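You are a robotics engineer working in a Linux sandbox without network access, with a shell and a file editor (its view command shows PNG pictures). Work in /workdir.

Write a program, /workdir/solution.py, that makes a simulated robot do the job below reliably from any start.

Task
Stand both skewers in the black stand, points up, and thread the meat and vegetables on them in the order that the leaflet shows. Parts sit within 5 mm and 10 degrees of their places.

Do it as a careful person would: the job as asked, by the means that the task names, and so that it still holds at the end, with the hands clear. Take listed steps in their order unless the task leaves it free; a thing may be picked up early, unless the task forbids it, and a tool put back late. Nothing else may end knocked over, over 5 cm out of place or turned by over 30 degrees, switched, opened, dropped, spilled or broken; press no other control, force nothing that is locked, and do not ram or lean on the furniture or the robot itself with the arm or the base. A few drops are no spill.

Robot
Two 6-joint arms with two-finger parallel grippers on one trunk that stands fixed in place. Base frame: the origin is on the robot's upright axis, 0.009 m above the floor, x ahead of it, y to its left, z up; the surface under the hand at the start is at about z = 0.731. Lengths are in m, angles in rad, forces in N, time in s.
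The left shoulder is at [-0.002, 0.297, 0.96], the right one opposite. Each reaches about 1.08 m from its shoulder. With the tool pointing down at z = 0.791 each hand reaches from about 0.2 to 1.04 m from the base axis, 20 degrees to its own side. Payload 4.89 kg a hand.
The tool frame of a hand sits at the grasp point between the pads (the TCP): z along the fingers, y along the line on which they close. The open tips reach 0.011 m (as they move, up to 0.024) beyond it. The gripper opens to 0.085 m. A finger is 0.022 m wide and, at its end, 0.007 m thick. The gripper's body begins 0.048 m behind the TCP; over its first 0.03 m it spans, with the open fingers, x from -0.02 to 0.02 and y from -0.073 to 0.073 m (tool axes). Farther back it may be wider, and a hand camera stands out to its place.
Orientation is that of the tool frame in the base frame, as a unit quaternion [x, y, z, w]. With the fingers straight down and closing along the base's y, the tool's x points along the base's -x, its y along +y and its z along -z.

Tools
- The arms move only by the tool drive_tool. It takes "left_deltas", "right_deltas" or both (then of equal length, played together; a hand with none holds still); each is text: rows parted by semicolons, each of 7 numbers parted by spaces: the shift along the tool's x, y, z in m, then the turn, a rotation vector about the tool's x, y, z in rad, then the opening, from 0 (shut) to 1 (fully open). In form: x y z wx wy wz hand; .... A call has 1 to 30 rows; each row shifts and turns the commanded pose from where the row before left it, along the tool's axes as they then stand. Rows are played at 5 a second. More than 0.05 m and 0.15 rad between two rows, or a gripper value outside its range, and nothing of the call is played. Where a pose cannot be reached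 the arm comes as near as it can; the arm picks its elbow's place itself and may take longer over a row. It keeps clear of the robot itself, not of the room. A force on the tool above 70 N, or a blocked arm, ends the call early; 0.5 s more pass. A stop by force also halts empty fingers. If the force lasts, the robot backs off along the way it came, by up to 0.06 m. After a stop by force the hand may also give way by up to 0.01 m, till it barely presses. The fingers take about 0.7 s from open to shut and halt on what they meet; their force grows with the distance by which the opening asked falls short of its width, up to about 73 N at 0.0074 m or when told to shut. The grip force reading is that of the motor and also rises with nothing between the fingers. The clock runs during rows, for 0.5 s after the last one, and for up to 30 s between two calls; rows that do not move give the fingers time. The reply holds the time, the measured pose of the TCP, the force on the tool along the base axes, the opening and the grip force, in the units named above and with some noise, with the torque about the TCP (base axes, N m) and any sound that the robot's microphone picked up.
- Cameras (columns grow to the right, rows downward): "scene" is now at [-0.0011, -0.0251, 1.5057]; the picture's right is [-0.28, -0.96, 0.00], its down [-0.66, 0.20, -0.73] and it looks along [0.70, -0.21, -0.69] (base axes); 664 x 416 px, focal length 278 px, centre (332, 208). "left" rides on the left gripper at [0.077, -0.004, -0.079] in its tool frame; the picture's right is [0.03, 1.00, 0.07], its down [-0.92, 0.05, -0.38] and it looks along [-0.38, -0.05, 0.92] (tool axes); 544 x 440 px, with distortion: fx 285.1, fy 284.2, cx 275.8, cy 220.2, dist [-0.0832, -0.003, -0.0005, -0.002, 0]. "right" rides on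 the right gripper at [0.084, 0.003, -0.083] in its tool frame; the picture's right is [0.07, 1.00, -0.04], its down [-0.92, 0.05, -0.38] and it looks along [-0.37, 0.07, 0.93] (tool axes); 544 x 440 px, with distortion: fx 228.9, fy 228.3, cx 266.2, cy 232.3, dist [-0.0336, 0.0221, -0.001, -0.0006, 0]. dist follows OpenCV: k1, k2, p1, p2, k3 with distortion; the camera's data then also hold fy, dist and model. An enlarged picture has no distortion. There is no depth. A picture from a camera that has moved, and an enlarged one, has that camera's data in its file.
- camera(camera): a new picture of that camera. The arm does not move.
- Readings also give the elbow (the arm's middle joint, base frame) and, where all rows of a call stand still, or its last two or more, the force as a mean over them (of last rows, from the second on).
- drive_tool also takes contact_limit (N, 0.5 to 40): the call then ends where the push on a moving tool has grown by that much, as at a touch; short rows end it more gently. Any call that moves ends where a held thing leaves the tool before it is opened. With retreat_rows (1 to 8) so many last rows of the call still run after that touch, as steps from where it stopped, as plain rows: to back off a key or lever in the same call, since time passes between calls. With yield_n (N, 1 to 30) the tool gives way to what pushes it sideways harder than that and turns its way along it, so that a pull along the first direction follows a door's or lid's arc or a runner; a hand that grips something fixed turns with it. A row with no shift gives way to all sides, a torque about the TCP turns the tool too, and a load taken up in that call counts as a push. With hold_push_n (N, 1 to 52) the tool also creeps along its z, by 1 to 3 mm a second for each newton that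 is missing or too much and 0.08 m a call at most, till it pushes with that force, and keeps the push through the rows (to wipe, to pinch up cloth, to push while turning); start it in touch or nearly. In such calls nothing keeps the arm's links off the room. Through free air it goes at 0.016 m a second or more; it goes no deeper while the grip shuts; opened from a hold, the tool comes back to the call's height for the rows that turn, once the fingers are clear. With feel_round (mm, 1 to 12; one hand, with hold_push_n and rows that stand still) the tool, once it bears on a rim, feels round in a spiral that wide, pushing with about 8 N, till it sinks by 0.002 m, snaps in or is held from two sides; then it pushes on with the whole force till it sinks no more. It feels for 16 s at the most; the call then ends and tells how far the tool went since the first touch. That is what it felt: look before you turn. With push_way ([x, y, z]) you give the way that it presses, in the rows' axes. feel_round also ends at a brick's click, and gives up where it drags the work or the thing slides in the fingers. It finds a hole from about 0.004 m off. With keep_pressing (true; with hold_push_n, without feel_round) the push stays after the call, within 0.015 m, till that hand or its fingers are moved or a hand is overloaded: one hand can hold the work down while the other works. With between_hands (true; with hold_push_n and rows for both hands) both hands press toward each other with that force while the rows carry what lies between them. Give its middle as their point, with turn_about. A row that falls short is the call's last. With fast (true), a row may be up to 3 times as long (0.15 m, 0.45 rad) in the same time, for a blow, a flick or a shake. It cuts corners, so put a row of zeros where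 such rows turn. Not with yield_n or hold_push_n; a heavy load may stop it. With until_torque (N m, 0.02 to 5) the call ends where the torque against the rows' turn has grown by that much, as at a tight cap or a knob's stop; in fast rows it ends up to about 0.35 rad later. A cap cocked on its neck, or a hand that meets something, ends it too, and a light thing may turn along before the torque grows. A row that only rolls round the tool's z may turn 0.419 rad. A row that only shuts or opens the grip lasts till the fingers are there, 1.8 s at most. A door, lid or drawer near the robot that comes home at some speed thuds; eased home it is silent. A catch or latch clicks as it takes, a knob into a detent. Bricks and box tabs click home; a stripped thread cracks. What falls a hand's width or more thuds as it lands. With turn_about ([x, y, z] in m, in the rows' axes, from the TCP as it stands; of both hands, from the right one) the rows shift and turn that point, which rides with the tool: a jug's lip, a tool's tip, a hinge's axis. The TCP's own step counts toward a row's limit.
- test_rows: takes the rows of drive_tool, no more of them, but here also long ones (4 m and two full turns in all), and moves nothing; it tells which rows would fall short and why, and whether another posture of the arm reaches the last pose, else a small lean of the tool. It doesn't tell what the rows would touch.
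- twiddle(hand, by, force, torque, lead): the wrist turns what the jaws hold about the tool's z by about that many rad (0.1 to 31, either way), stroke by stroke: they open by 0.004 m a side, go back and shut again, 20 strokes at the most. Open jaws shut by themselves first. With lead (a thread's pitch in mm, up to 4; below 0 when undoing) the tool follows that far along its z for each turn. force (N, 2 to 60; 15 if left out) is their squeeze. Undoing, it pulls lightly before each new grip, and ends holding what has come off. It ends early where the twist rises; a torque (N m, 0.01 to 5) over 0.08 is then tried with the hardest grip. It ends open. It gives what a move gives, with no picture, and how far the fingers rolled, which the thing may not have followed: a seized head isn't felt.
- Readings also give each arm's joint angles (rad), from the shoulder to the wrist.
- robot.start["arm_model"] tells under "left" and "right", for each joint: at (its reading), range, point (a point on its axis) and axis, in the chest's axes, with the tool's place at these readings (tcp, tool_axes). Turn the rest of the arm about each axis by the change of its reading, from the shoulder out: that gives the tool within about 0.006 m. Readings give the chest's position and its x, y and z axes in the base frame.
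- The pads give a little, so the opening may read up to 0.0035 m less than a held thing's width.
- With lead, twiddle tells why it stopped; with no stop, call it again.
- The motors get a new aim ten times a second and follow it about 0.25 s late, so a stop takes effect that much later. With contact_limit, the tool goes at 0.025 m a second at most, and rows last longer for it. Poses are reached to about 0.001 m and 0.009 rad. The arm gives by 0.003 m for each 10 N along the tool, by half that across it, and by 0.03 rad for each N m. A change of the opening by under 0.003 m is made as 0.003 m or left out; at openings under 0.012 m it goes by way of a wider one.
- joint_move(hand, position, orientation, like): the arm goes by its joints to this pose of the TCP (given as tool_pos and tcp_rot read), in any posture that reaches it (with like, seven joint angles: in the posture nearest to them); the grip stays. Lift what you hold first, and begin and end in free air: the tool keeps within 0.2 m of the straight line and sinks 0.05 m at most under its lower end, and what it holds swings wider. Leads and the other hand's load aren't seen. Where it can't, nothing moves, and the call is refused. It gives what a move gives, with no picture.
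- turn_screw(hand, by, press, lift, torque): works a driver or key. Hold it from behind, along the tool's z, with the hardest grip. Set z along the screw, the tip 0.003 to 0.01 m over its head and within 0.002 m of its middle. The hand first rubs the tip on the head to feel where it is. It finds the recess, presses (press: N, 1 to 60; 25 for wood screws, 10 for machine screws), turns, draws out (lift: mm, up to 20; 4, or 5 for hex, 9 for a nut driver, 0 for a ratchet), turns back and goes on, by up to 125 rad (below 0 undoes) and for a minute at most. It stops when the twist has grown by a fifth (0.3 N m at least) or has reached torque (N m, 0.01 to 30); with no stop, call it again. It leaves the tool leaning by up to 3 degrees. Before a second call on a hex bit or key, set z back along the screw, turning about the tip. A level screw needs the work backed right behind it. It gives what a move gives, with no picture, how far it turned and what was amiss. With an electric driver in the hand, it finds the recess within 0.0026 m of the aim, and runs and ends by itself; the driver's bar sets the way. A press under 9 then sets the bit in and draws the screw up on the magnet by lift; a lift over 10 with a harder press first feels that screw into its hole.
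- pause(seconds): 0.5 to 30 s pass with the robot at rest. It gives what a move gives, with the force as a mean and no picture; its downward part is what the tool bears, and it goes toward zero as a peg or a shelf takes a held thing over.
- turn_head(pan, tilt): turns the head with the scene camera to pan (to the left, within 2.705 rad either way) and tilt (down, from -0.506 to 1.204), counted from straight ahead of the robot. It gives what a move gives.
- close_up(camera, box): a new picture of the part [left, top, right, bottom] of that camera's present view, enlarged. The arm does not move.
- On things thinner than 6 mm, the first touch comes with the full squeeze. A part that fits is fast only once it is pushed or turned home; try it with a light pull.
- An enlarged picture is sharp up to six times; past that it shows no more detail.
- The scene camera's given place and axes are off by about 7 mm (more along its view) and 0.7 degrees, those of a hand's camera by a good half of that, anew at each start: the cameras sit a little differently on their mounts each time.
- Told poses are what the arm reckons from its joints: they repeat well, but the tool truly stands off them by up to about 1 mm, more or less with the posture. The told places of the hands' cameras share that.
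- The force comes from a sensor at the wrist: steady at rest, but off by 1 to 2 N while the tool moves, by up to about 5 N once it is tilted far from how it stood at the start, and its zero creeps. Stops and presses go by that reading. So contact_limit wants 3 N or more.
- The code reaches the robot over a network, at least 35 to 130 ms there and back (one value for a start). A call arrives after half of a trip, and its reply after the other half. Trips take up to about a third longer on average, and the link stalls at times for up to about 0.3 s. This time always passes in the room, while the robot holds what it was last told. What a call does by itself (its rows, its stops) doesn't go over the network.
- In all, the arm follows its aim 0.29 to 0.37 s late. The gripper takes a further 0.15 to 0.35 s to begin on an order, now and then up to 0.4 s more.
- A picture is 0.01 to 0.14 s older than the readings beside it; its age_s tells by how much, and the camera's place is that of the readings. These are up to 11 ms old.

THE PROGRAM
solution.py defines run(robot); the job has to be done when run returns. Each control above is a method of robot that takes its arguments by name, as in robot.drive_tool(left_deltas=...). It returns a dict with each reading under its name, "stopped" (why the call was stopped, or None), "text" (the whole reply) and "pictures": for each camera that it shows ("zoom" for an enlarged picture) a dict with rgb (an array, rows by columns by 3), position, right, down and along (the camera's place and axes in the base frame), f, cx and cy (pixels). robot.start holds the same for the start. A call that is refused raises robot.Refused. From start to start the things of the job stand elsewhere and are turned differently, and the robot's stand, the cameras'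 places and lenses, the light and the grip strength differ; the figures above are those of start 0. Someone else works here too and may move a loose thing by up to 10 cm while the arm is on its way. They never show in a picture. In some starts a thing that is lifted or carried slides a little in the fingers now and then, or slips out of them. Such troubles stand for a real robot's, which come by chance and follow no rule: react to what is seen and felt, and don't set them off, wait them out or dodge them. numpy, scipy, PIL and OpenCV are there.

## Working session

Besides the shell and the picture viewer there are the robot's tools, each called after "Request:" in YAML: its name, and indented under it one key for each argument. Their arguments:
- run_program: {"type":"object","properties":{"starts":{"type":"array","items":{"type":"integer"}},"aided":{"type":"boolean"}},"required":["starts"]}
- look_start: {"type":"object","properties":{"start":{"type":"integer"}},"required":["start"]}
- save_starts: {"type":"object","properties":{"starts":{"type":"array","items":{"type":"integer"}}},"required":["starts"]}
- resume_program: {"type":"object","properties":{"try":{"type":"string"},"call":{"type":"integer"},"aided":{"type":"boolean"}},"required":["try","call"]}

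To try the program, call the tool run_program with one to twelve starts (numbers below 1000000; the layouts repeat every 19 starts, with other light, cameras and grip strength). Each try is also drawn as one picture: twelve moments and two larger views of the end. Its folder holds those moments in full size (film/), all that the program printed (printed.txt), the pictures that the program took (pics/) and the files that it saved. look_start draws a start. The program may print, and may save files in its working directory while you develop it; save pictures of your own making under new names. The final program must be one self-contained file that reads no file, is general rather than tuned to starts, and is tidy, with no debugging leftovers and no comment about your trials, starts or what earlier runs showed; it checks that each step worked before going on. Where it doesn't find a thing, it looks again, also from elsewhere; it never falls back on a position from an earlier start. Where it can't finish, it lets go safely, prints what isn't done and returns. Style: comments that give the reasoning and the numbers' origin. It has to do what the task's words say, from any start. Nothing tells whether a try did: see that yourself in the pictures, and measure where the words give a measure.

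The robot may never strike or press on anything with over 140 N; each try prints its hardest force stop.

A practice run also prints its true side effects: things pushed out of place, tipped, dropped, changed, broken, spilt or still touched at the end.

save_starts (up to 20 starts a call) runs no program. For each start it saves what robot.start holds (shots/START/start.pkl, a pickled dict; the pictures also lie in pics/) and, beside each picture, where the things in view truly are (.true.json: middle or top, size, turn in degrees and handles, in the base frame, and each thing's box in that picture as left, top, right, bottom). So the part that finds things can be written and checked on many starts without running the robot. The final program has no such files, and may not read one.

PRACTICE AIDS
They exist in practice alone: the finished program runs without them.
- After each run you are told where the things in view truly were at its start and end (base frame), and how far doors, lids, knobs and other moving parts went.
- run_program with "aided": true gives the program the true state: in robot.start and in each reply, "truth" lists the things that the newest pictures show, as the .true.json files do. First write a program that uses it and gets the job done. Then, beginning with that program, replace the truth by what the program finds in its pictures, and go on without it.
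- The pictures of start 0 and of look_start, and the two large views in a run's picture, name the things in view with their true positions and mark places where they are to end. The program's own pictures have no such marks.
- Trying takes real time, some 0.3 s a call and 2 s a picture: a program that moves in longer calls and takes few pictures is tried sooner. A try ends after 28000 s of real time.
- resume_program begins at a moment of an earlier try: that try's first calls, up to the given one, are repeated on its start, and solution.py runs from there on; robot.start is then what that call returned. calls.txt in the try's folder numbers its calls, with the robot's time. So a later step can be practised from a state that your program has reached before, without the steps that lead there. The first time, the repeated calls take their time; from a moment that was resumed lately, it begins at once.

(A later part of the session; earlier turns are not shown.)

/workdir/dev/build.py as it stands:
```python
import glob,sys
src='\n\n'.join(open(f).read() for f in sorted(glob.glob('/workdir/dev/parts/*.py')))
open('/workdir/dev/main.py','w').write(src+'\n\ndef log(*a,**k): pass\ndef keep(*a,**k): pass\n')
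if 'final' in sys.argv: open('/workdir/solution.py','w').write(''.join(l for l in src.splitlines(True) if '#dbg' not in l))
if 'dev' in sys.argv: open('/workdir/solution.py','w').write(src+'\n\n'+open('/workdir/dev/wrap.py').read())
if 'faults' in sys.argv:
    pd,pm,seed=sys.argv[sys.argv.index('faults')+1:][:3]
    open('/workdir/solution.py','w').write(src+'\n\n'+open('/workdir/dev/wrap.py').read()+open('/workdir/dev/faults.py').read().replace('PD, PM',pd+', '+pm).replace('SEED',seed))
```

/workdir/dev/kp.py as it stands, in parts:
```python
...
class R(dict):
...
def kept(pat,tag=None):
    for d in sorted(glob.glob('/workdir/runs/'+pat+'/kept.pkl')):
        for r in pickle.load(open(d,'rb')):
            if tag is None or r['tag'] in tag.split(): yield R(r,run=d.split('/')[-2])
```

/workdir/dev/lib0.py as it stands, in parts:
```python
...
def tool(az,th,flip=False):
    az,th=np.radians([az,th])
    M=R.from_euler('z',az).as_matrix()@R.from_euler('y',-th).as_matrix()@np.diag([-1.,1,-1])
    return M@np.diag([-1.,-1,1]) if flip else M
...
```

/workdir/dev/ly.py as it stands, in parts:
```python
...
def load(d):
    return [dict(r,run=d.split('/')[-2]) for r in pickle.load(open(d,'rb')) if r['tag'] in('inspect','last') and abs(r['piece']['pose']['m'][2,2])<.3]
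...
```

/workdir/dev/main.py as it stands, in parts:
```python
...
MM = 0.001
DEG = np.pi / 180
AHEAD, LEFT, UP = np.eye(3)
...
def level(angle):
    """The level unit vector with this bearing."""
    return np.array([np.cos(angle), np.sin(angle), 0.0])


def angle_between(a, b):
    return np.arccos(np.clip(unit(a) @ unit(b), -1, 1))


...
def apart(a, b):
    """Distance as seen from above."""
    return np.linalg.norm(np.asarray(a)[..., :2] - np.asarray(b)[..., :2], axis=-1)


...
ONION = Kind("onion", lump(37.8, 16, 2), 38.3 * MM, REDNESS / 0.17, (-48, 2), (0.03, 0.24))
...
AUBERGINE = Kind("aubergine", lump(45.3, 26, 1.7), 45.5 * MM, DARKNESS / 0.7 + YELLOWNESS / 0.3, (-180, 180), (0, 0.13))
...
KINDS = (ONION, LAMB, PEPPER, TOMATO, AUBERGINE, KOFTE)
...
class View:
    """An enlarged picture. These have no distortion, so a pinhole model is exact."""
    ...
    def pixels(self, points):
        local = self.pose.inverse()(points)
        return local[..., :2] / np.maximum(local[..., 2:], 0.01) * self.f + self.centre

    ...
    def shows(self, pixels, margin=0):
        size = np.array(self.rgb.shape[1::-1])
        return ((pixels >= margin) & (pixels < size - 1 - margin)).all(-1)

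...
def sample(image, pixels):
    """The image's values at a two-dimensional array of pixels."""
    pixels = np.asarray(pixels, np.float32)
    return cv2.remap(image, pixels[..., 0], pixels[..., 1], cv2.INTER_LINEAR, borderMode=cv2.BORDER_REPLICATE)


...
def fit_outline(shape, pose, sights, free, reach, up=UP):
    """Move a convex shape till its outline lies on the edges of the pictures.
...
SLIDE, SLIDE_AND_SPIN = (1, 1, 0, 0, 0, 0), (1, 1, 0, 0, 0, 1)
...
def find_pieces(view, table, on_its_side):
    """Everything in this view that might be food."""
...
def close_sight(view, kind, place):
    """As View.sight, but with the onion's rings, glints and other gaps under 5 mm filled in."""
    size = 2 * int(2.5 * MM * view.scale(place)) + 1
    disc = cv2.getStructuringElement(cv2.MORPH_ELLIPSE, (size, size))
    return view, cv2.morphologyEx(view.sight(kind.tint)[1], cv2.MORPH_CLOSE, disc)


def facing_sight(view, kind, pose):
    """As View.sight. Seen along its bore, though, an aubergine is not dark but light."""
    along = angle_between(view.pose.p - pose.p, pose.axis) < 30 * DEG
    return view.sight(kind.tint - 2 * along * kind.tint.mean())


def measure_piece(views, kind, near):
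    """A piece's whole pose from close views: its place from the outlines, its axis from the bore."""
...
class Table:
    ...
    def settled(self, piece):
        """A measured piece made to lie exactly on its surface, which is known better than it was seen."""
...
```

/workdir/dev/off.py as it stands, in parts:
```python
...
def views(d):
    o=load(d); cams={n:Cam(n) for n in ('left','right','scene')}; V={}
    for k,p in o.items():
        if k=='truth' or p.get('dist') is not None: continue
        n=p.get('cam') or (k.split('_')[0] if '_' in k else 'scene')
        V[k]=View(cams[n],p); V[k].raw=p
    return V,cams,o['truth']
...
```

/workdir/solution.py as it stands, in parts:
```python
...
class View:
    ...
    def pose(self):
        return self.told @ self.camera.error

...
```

```bash
cd /workdir/dev; python build.py final; cp ../solution.py final_13a.py; cp -r parts parts_ctx13a; cd ..; grep -E "inspect aub|SETBACK" runs/059_start816/log.txt | cut -c1-130; grep -E "inspect lamb" runs/059_start818/log.txt runs/057_start803/log.txt | cut -c1-130; grep -v "  feel" runs/059_start822/log.txt | awk '$1>1320 && $1<1365' | cut -c1-100; cd dev; python - <<'E'
from kp import *
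ims=[]
for r in kept('059_start816','inspect'):
    if r.guess.kind.name=='aubergine':
        print(r['t'],r.guess.pose.p.round(3),round(r.guess.score,2),r.piece.kind.name,round(r.piece.score,2))
        ims.append(cv2.resize(r.views[1].rgb,(200,160)))
cv2.imwrite('/workdir/tmp/a.png',np.hstack(ims)[...,::-1])
E
```

```text
 372.7 inspect aubergine 0.326 pepper 0.821 [ 0.    -0.009  1.   ] 
 372.7 ! SETBACK thread_next (1) no aubergine is where one seemed to be 
 395.8 inspect aubergine 0.405 kofte 0.837 [-0.001 -0.026  1.   ] 
 395.8 ! SETBACK thread_next (1) no aubergine is where one seemed to be 
 494.4 inspect aubergine 0.738 aubergine 0.732 [-0.097 -0.057  0.994] 
1083.5 inspect aubergine 0.285 lamb 0.734 [-0.012 -0.014  1.   ] 
1083.5 ! SETBACK thread_next (1) no aubergine is where one seemed to be 
1106.2 inspect aubergine 0.273 aubergine 0.183 [0.512 0.859 0.   ] 
1106.2 ! SETBACK thread_next (1) no aubergine is where one seemed to be 
1202.5 inspect aubergine 0.53 aubergine 0.673 [-0.119  0.042  0.992] 
runs/059_start818/log.txt: 515.8 inspect lamb 0.864 lamb 0.832 [-0.002 -0.031  1.   ] 
runs/059_start818/log.txt:1139.1 inspect lamb 0.682 kofte 0.858 [ 0.016 -0.004  1.   ] 
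runs/059_start818/log.txt:1160.4 inspect lamb 0.498 lamb 0.737 [-0.105 -0.429  0.897] 
runs/057_start803/log.txt: 532.3 inspect lamb 0.836 lamb 0.677 [ 0.009 -0.023  1.   ] 
runs/057_start803/log.txt:1127.7 inspect lamb 0.676 kofte 0.851 [ 0.008 -0.024  1.   ] 
runs/057_start803/log.txt:1148.7 inspect lamb 0.644 lamb 0.761 [ 0.34  -0.062  0.938] 
1321.2   pinch 0.34 -0.143 0.1 
1325.8   pinch 0.22 0.257 0.05 
1330.7   pinch 0.1 0.257 0.05 
1335.3   pinch -0.02 0.257 0.05 
1339.9   pinch -0.14 0.257 0 
1344.8   pinch -0.26 0.257 0.05 
1349.4   pinch -0.38 0.257 0.1 
1357.6   pinch -0.5 -0.143 0.94 
1357.6 pinched -0.5 -0.143 0.94 0 
1357.6   sight 0.656 [-0.069  0.169  1.111] 
1359.9   sight 0.835 [ -9.6 -14.8 -38.4] 
1362.1   sight 0.839 [ -9.6 -14.8 -38.4] 
1362.1 ! SETBACK thread_next (1) the kofte did not come up with the fingers 
372.7 [ 1.01 -0.38  0.75] 0.33 pepper 0.82
395.8 [ 0.81 -0.02  0.76] 0.4 kofte 0.84
494.4 [ 0.81 -0.43  0.77] 0.74 aubergine 0.73
1083.5 [0.77 0.12 0.75] 0.28 lamb 0.73
1106.2 [ 0.84 -0.34  0.76] 0.27 aubergine 0.18
1202.5 [ 0.89 -0.81  0.76] 0.53 aubergine 0.67
```

View /workdir/tmp/a.png

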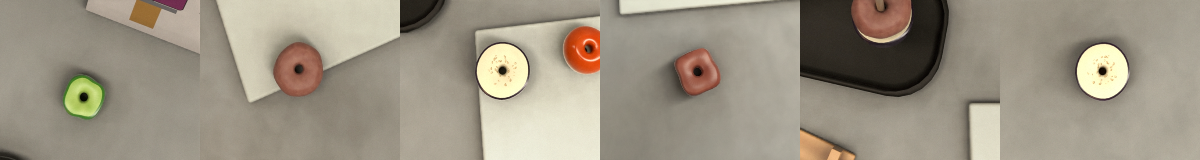

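```bash
cd /workdir/dev; grep -n "def spot_pieces\|def find_pieces\|def note_pieces\|def measure_piece\|def likeness\|def close_sight\|def facing_sight\|^def \|^LIKELY" parts/50_find.py; sed -n '/def note_pieces/,/^    def [a-z_]*(self/p' parts/60_table.py | head -30; python - <<'E'
from kp import *
r=[r for r in kept('059_start816','survey') if r['t']<370][-1]
q=[r for r in kept('059_start815','survey') if r['t']<370][-1]
print([(p.kind.name,p.pose.p[:2].round(2).tolist(),round(p.score,2)) for p in r.table.pieces if p.kind.name=='aubergine'], r.parts[2].camera.cast)
cv2.imwrite('/workdir/tmp/a.png',np.hstack([r.parts[2].rgb,q.parts[2].rgb])[...,::-1])
E
```

```text
8:def hue_and_saturation(rgb):
13:def brassiness(rgb):
19:def find_plate(view, plate, z, last_seen=None):
34:def ring_colours(view, kind, pose, size):
40:def skin_match(view, kind, pose):
49:def stands_alone(view, kind, pose):
55:def upright_turns(kind):
59:def find_pieces(view, table, on_its_side):
73:def find_bore(view, kind, pose):
98:def ridges(image, columns):
105:def slide_to_handle(view, skewer, reach):
120:def find_skewers(view, table):
147:def close_sight(view, kind, place):
154:def facing_sight(view, kind, pose):
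160:def measure_piece(views, kind, near):
182:def sight_skewer(view, skewer, reach, length):
217:def skewer_plane(view, skewer, length):
226:def skewer_in_planes(skewer, planes):
    def note_pieces(self, views, fallen_too):
        """What these views cannot show is remembered."""
        self.pieces = [piece for piece in self.pieces if not any(self.in_sight(view, piece.pose.p) for view in views)]
        for view, on_its_side in itertools.product(views, {False, fallen_too}):
            for piece in find_pieces(view, self, on_its_side):
                place = piece.pose.p
                piece.score -= 0.15 * self.by_the_rest(place)  # its wooden bars can pass for food
                if piece.score > 0.25 and self.in_sight(view, place) and self.before_leaflets(place) > 0.005:
                    self.pieces.append(piece)

    def forget(self, place):
[('aubergine', [0.8, -0.02], np.float64(0.28)), ('aubergine', [0.67, -0.02], np.float64(0.32)), ('aubergine', [0.62, 0.26], np.float64(0.28)), ('aubergine', [0.8, -0.02], np.float64(0.29)), ('aubergine', [0.7, -0.09], np.float64(0.33)), ('aubergine', [1.01, -0.38], np.float64(0.33)), ('aubergine', [0.8, -0.43], np.float64(0.28)), ('aubergine', [0.84, -0.34], np.float64(0.27)), ('aubergine', [1.01, -0.38], np.float64(0.31))] [1.01 1.03 0.96]
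```

View /workdir/tmp/a.png

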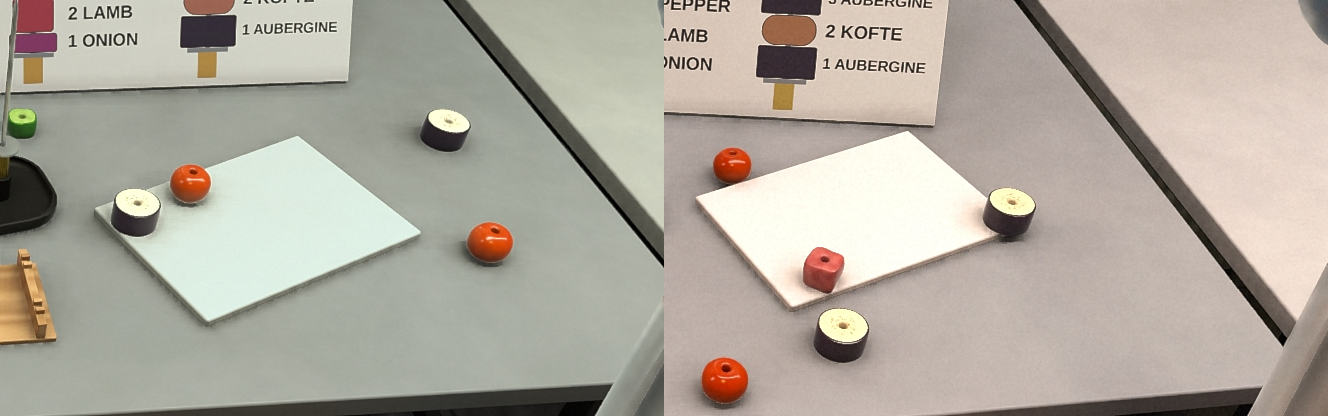

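```bash
cd /workdir/dev; sed -n '1,96p;147,180p' parts/50_find.py; sed -n '/^def fit_outline/,/^def best_fit/p' parts/40_fit.py | head -60; grep -n "\.sight(" parts/*.py | grep -v "#dbg" | cut -c1-150
```

```text
# ---------------------------------------------------------------- finding the things

SLIDE, SLIDE_AND_SPIN = (1, 1, 0, 0, 0, 0), (1, 1, 0, 0, 0, 1)
SKEWER_SHOWS = 0.35  # sight_skewer gives over 0.5 for a skewer, and up to 0.2 for the print behind it
ON_ITS_SIDE = [spin @ rot(LEFT * np.pi / 2) for spin in spins(180, 22.5)]


def hue_and_saturation(rgb):
    chroma = rgb @ REDNESS + 1j * (rgb @ [0, 0.866, -0.866])
    return np.angle(chroma, deg=True), np.abs(chroma) / (rgb.sum(-1) + 0.05)


def brassiness(rgb):
    """From 0 to 1. Brass has hardly any blue, and its hue lies between a tomato's and a pepper's."""
    in_hue = np.clip((30 - np.abs(hue_and_saturation(rgb)[0] - 45)) / 10, 0, 1)
    return in_hue * np.clip(1 - 3 * rgb[..., 2] / (rgb.sum(-1) + 1e-3), 0, 1)


def find_plate(view, plate, z, last_seen=None):
    """Poses that a flat thing may have, with x away from the robot, and how well each fits; the best first."""
    sight = view.sight(plate.tint)
    guesses = search_level(*sight, plate.shape, z, spins(180, 4), 5 * MM, 8) + [last_seen]
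    fits = [fit_outline(plate.shape, guess, [sight], SLIDE_AND_SPIN, 10 * MM) for guess in guesses if guess]
    return sorted(fits, key=lambda fit: -fit[1])


@dataclass(eq=False)
class Piece:
    kind: Kind
    pose: Pose
    score: float


def ring_colours(view, kind, pose, size):
    """48 colours along a piece's outline, drawn at this part of its true size."""
    rim = outline(view, pose(kind.shape), 48)[0] - pose.p
    return sample(view.colours, view.pixels(pose.p + size * rim[None]))[0]


def skin_match(view, kind, pose):
    """1 if the colour just inside this outline is the kind's, falling to 0 outside its ranges."""
    colours = ring_colours(view, kind, pose, 0.87)
    skin = np.median(colours[np.argsort(colours @ kind.tint)[24:]], 0)  # the other half may be a cut face
    outside = [(value - np.clip(value, *limits)) / width
               for value, limits, width in zip(hue_and_saturation(skin), (kind.hue, kind.saturation), (8, 0.05))]
    return float(np.exp(-np.sum(np.square(outside))))


def stands_alone(view, kind, pose):
    """1 if the kind's tint ends at this outline; 0 if it runs on to both sides, as along the table's edge."""
    inside, outside = (ring_colours(view, kind, pose, size) @ kind.tint for size in (0.87, 1.3))
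    return float(np.clip((np.percentile(inside, 75) - outside.reshape(2, -1).min(0).max()) / 0.35, 0, 1))


def upright_turns(kind):
    return spins(90, 30 if kind.square else 90)


def find_pieces(view, table, on_its_side):
    """Everything in this view that might be food."""
    found = []
    for kind in KINDS:
        turns, half = (ON_ITS_SIDE, kind.girth / 2) if on_its_side else (upright_turns(kind), kind.height / 2)
        sight, free = view.sight(kind.tint), SLIDE_AND_SPIN if len(turns) > 1 else SLIDE
        for guess in search_level(*sight, kind.shape, table.z + LARGE_BOARD.top / 2 + half, turns, 2.5 * MM, 14):
            guess.p = view.on_level(view.pixels(guess.p), table.ground(guess.p) + half)
            if skin_match(view, kind, guess) > 0.2:
                pose, fit = fit_outline(kind.shape, guess, [sight], free, 4 * MM)
                found.append(Piece(kind, pose, fit * skin_match(view, kind, pose) * stands_alone(view, kind, pose)))
    return found


def find_bore(view, kind, pose):
    """The way from a piece's middle to the mouth of its bore, and how clearly that shows (0 to 1)."""
    cell, line = 0.25 * MM, unit(view.pose.p - pose.p)
    plane = turn_onto(UP, line)[:, :2]
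    steps = np.arange(-80, 81) * cell
    grid = np.stack(np.meshgrid(steps, steps), -1)
    mouth = kind.height / 2 - 1.5 * MM  # it shows where the rounded lip ends
    patch = sample(view.colours, view.pixels(pose.p + grid @ plane.T))
    radius = np.linalg.norm(grid, axis=-1)
    face = np.median(patch[radius < 11 * MM], 0)
    # The bore is darker than the face. In the middle, where one may see through it, it can be of any colour.
    darker = np.max(face - patch, -1) / (0.4 * face.max() + 1e-6)
    tinted = 2 * np.linalg.norm(unit(patch) - unit(face), axis=-1)
    odd = np.clip(np.where(radius < 4 * MM, np.abs(darker) + 2 * tinted, darker + tinted), 0, 1)
    near = radius[52:-52, 52:-52]
    disc, ring = near < 3.9 * MM, (near > 4.5 * MM) & (near < 7 * MM)
    response = cv2.filter2D(odd.astype(np.float32), -1, (disc / disc.sum() - ring / ring.sum()).astype(np.float32))
    response[radius > 0.95 * mouth] = 0
    peak = response > 0.9 * response.max()
    if not peak.any():
        return pose.axis, 0.0
    aside = plane @ grid[peak].mean(0) * (1 - mouth / np.linalg.norm(view.pose.p - pose.p))
    return unit(aside + line * np.sqrt(mouth ** 2 - aside @ aside)), float(response.max())

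def close_sight(view, kind, place):
    """As View.sight, but with the onion's rings, glints and other gaps under 5 mm filled in."""
    size = 2 * int(2.5 * MM * view.scale(place)) + 1
    disc = cv2.getStructuringElement(cv2.MORPH_ELLIPSE, (size, size))
    return view, cv2.morphologyEx(view.sight(kind.tint)[1], cv2.MORPH_CLOSE, disc)


def facing_sight(view, kind, pose):
    """As View.sight. Seen along its bore, though, an aubergine is not dark but light."""
    along = angle_between(view.pose.p - pose.p, pose.axis) < 30 * DEG
    return view.sight(kind.tint - 2 * along * kind.tint.mean())


def measure_piece(views, kind, near):
    """A piece's whole pose from close views: its place from the outlines, its axis from the bore."""
    sights = [close_sight(view, kind, near) for view in views]

    def fitted(places, turns, reach, any_height=True):
        guesses = itertools.starmap(Pose, itertools.product(places, turns))
        return best_fit(kind.shape, guesses, sights, (1, 1, any_height, 0, 0, len(turns) > 1), reach)

    # From afar, a leaning piece is misplaced by up to 20 mm.
    pose, fit = fitted(near + pattern(10 * MM, 20 * MM), upright_turns(kind), 8 * MM, any_height=False)
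    lying, lying_fit = fitted([pose.p], ON_ITS_SIDE, 6 * MM)
    for reach in (5 * MM, 3 * MM, 3 * MM):
        bores = [way * clear for way, clear in (find_bore(view, kind, pose) for view in views) if clear > 0.4]
        if bores:
            lean = turn_onto(UP, np.sum(bores, 0))
            pose, fit = fitted([pose.p], [lean @ turn for turn in upright_turns(kind)], reach)
    if not bores or lying_fit > fit + 0.2:
        rolls = [lying.m @ rot(UP * degrees * DEG) for degrees in (0, -30, 30)]  # it may stand on a corner
        pose, fit = fitted([lying.p], rolls, 3 * MM)
    return Piece(kind, pose, fit * skin_match(views[0], kind, pose))

def fit_outline(shape, pose, sights, free, reach, up=UP):
    """Move a convex shape till its outline lies on the edges of the pictures.

    sights are pairs of a view and an image that is about 1 higher on the thing than around it;
    free tells which of the shifts and turns may change, in axes whose z is up; reach is how far off
    the pose may be. Gives the pose and the share of its outline in view that has an edge on it.
    """
    size = np.abs(shape).max()
    ways = np.kron(np.diag([1, 1 / size]), turn_onto(UP, up).T)[np.flatnonzero(free)]
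    for span in [*np.geomspace(reach, 1.5 * MM, 6), 1.5 * MM]:
        slopes, gaps, trust, slack, shown = [], [], [], [], 0
        for view, image in sights:
            points, normals = outline(view, pose(shape), 72 if size < 0.05 else 160)
            shown += view.shows(view.pixels(points)).sum()
            gap, fall = edges_near(view, image, points, normals, span)
            moved = points + MM * (ways[:, None, :3] + np.cross(ways[:, None, 3:], points - pose.p))
            scale = view.scale(pose.p)
            slopes.append(((view.pixels(moved) - view.pixels(points)) * normals).sum(-1).T / (scale * MM))
            gaps.append(gap)
            trust.append(np.clip((fall - 0.08) / 0.12, 0, 1))
            slack.append(np.full(len(gap), np.hypot(0.6 * MM, 0.6 / scale)))  # the food is a little lumpy
        slopes, gaps, trust, slack = map(np.concatenate, (slopes, gaps, trust, slack))
        step = np.zeros(len(ways))
        for tolerance in (span, span / 2, span / 3, span / 3):
            weighted = slopes.T * trust / (1 + ((gaps - slopes @ step) / tolerance) ** 2)
            step = np.linalg.solve(weighted @ slopes + 0.05 * np.eye(len(ways)), weighted @ gaps)
        move = step @ ways
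        pose = Pose(pose.p + move[:3], rot(move[3:]) @ pose.m)
    return pose, float(trust @ np.exp(-0.5 * ((gaps - slopes @ step) / slack) ** 2)) / max(shown, 50)


def best_fit(shape, guesses, *how):
parts/50_find.py:21:    sight = view.sight(plate.tint)
parts/50_find.py:64:        sight, free = view.sight(kind.tint), SLIDE_AND_SPIN if len(turns) > 1 else SLIDE
parts/50_find.py:151:    return view, cv2.morphologyEx(view.sight(kind.tint)[1], cv2.MORPH_CLOSE, disc)
parts/50_find.py:157:    return view.sight(kind.tint - 2 * along * kind.tint.mean())
parts/60_table.py:124:                             [view.sight(kind.tint)], SLIDE_AND_SPIN, 2 * MM)
parts/75_look.py:79:        self.table.plates[STAND] = fit_outline(STAND.shape, new, [close.sight(STAND.tint)], SLIDE_AND_SPIN, 5 * MM)[0]
parts/75_look.py:113:        sights = [view.sight(STAND.tint) for view in hand_views]
parts/78_held.py:24:        self.first_sight = self.sight()
parts/78_held.py:51:        return self.arm.feel()[0] > self.arm.TOUCH or bool(self.sight())
parts/78_held.py:55:        sight, old = self.sight(), self.grip
parts/80_cook.py:128:        seen = fit_outline(STAND.shape, stand, [view.sight(STAND.tint)], SLIDE_AND_SPIN, 8 * MM)[0]
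```

```bash
cd /workdir/dev; cat > ox.py <<'E'
from kp import *
import os,main
if not os.path.exists('ox.pkl'):
    C=[]
    for d in sorted(sum([glob.glob('../runs/%s_*'%p) for p in('045','047','048','057','059')],[])):
        K=pickle.load(open(d+'/kept.pkl','rb'));n=0;S=None
        for i,r in enumerate(K):
            if r['tag']=='survey': S=r
            if r['tag']=='inspect' and r['piece']['kind']=='aubergine' and r['piece']['score']>.45 and n<1:
                nx=K[i+1:i+8]; n+=1
                C.append(dict(run=d.split('/')[-1],views=r['views'],piece=r['piece'],guess=r['guess'],parts=S['parts'][:3],table=S['table'],last=[x for x in nx if x['tag']=='last'][:1],sights=[x for x in nx if x['tag']=='sight']))
    pickle.dump(C,open('ox.pkl','wb'))
C=[R(r) for r in pickle.load(open('ox.pkl','rb'))]
def top(v,p):
    pts=np.array([p.p+UP*.013+level(a)*.014 for a in np.arange(0,6.28,.3)])
    px=v.pixels(pts)
    if not v.shows(px).all(): return None
    return np.median(sample(v.rgb.astype(np.float32),px[None])[0],0),np.median(sample(v.colours,px[None])[0],0)
if __name__=='__main__':
    H=[];G=[]
    for r in C:
        p=r.piece.pose
        t=top(r.views[1],p); H.append((t[1]@AUBERGINE.tint,r['run'][-3:],t[0].round(),t[1].round(2),round(r.piece.score,2)))
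        for v in r.parts:
            t=top(v,p)
            if t: G.append((t[1]@AUBERGINE.tint,r['run'][-3:],t[0].round(),t[1].round(2),round(r.guess.score,2))); break
    for X in H,G:
        X.sort(key=lambda x:x[0]); print(len(X),np.percentile([x[0] for x in X],[0,5,25,50,100]).round(2))
        for x in X[:7]+X[len(X)//2:][:1]: print('%.2f'%x[0],*x[1:])
E
python ox.py
```

```text
60 [-1.49 -1.19 -0.89 -0.79 -0.35]
-1.49 816 [254. 248. 196.] [1.48 1.5  1.31] 0.73
-1.41 822 [255. 208. 170.] [1.82 1.75 1.5 ] 0.69
-1.19 508 [242. 213. 173.] [1.83 1.72 1.45] 0.75
-1.18 812 [228. 216. 170.] [1.68 1.59 1.36] 0.76
-1.17 648 [220. 216. 183.] [1.94 1.87 1.51] 0.66
-1.08 616 [244. 228. 177.] [1.26 1.23 1.07] 0.86
-1.07 803 [204. 193. 150.] [1.65 1.6  1.31] 0.76
-0.79 612 [238. 234. 182.] [1.6  1.55 1.2 ] 0.71
60 [-1.88 -1.46 -1.13 -0.91 -0.45]
-1.88 508 [255. 255. 227.] [1.53 1.6  1.45] 0.72
-1.86 510 [255. 255. 246.] [1.13 1.23 1.2 ] 0.86
-1.75 816 [255. 255. 221.] [1.6  1.57 1.46] 0.74
-1.44 815 [254. 253. 202.] [1.39 1.51 1.25] 0.78
-1.40 812 [233. 228. 181.] [1.63 1.59 1.38] 0.78
-1.39 509 [255. 254. 234.] [1.34 1.32 1.2 ] 0.45
-1.36 809 [255. 254. 174.] [1.61 1.7  1.37] 0.93
-0.91 804 [221. 220. 168.] [1.42 1.36 1.12] 0.85
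```

```bash
cd /workdir/dev; cat > ox2.py <<'E'
from ox import *
import multiprocessing as mp,copy
def over(v,p,level_):
    t=top(v,p); w=View(v.camera,dict(rgb=v.rgb,position=v.told.p,right=v.told.m[:,0],down=v.told.m[:,1],along=v.told.m[:,2],f=v.f,cx=v.centre[0]+.5,cy=v.centre[1]+.5))
    if level_: w.rgb=np.clip(v.rgb*(level_/t[0][2]),0,255).astype(np.uint8)
    return w
def one(a):
    i,L=a; r=C[i]; p=r.piece.pose; T=r.table; k=AUBERGINE
    V=[over(v,p,L) for v in r.views]
    q=max((measure_piece(V,o,r.guess.pose.p) for o in (AUBERGINE,ONION)),key=lambda q:q.score)
    qs,ps=T.settled(q),T.settled(r.piece)
    out=[q.score*(q.kind is k),np.linalg.norm(qs.pose.p-ps.pose.p)/MM,angle_between(qs.pose.axis,ps.pose.axis)/DEG]
    l=R(r['last'][0],run=r['run']); v=over(l.view,p,L)
    pose,fit=fit_outline(k.shape,l.piece.pose,[close_sight(v,k,p.p)],SLIDE,6*MM); out+=[fit,np.linalg.norm(pose.p-l.pose.p)/MM]
    fs=[]
    for s in r['sights']:
        s=R(s,run=r['run']); v=over(s.view,s.pose,L)
        pose,fit=fit_outline(k.shape,s.tool@s.grip,[facing_sight(v,k,s.tool@s.grip)],(1,1,1,0,0,0),4*MM); fs.append((fit,apart(pose.p,s.pose.p)/MM))
    out+=[min(f[0] for f in fs),max(f[1] for f in fs)]
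    main.KINDS=(k,); best=0;other=0
    for v in r.parts:
        if top(v,p):
            for f in find_pieces(over(v,p,L),T,False):
                if apart(f.pose.p,p.p)<.012: best=max(best,f.score)
    main.KINDS=KINDS
    return out+[best]
with mp.Pool(8) as P:
    for L in (0,215,245,280):
        A=np.array(P.map(one,[(i,L) for i in range(0,60,2)]))
        print(L,*['%s %s'%(n,np.percentile(A[:,j],q).round(2)) for j,(n,q) in enumerate([('score',[0,10,50]),('dp',[50,100]),('tilt',[90,100]),('last',[0,50]),('dl',[100]),('held',[0,10,50]),('dh',[100]),('head',[0,10,50])])],flush=True)
E
nproc; OMP_NUM_THREADS=1 OPENBLAS_NUM_THREADS=1 timeout 560 python ox2.py
```

```text
2
0 score [0.68 0.71 0.78] dp [0.01 0.07] tilt [0. 0.] last [0.7  0.93] dl [0.01] held [0.94 0.94 0.97] dh [0.07] head [0.45 0.69 0.86]
215 score [0.67 0.7  0.8 ] dp [0.05 0.17] tilt [0. 0.] last [0.74 0.93] dl [0.04] held [0.92 0.94 0.97] dh [0.11] head [0.   0.6  0.83]
245 score [0.66 0.7  0.79] dp [0.08 0.15] tilt [0. 0.] last [0.75 0.93] dl [0.06] held [0.91 0.94 0.96] dh [0.2] head [0.   0.34 0.8 ]
280 score [0.67 0.72 0.8 ] dp [0.06 0.22] tilt [0. 0.] last [0.77 0.93] dl [0.08] held [0.91 0.92 0.95] dh [0.28] head [0.   0.66 0.79]
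```

```bash
cd /workdir; cmp solution.py dev/final_13a.py && echo same; diff dev/final_12a.py solution.py; awk 'length>120' solution.py | wc -l; grep -nE "\blog\(|keep\(|#dbg|truth|open\(|pickle" solution.py; python -c "import runpy; print(runpy.run_path('solution.py')['run'])"; python -m pyflakes solution.py 2>&1 | head -3
```

```text
same
1614c1614
<         # One slip may be chance; after more, this kind is held a little more firmly.
---
>         # One slip may be chance; after more, this kind is held a little more firmly, and from another side.
1625a1626,1627
>         if self.slips[kind] > 1:
>             self.table.failed.append(hold.pose)
0
<function run at 0x7f4774040540>
python3.13: No module named pyflakes
```

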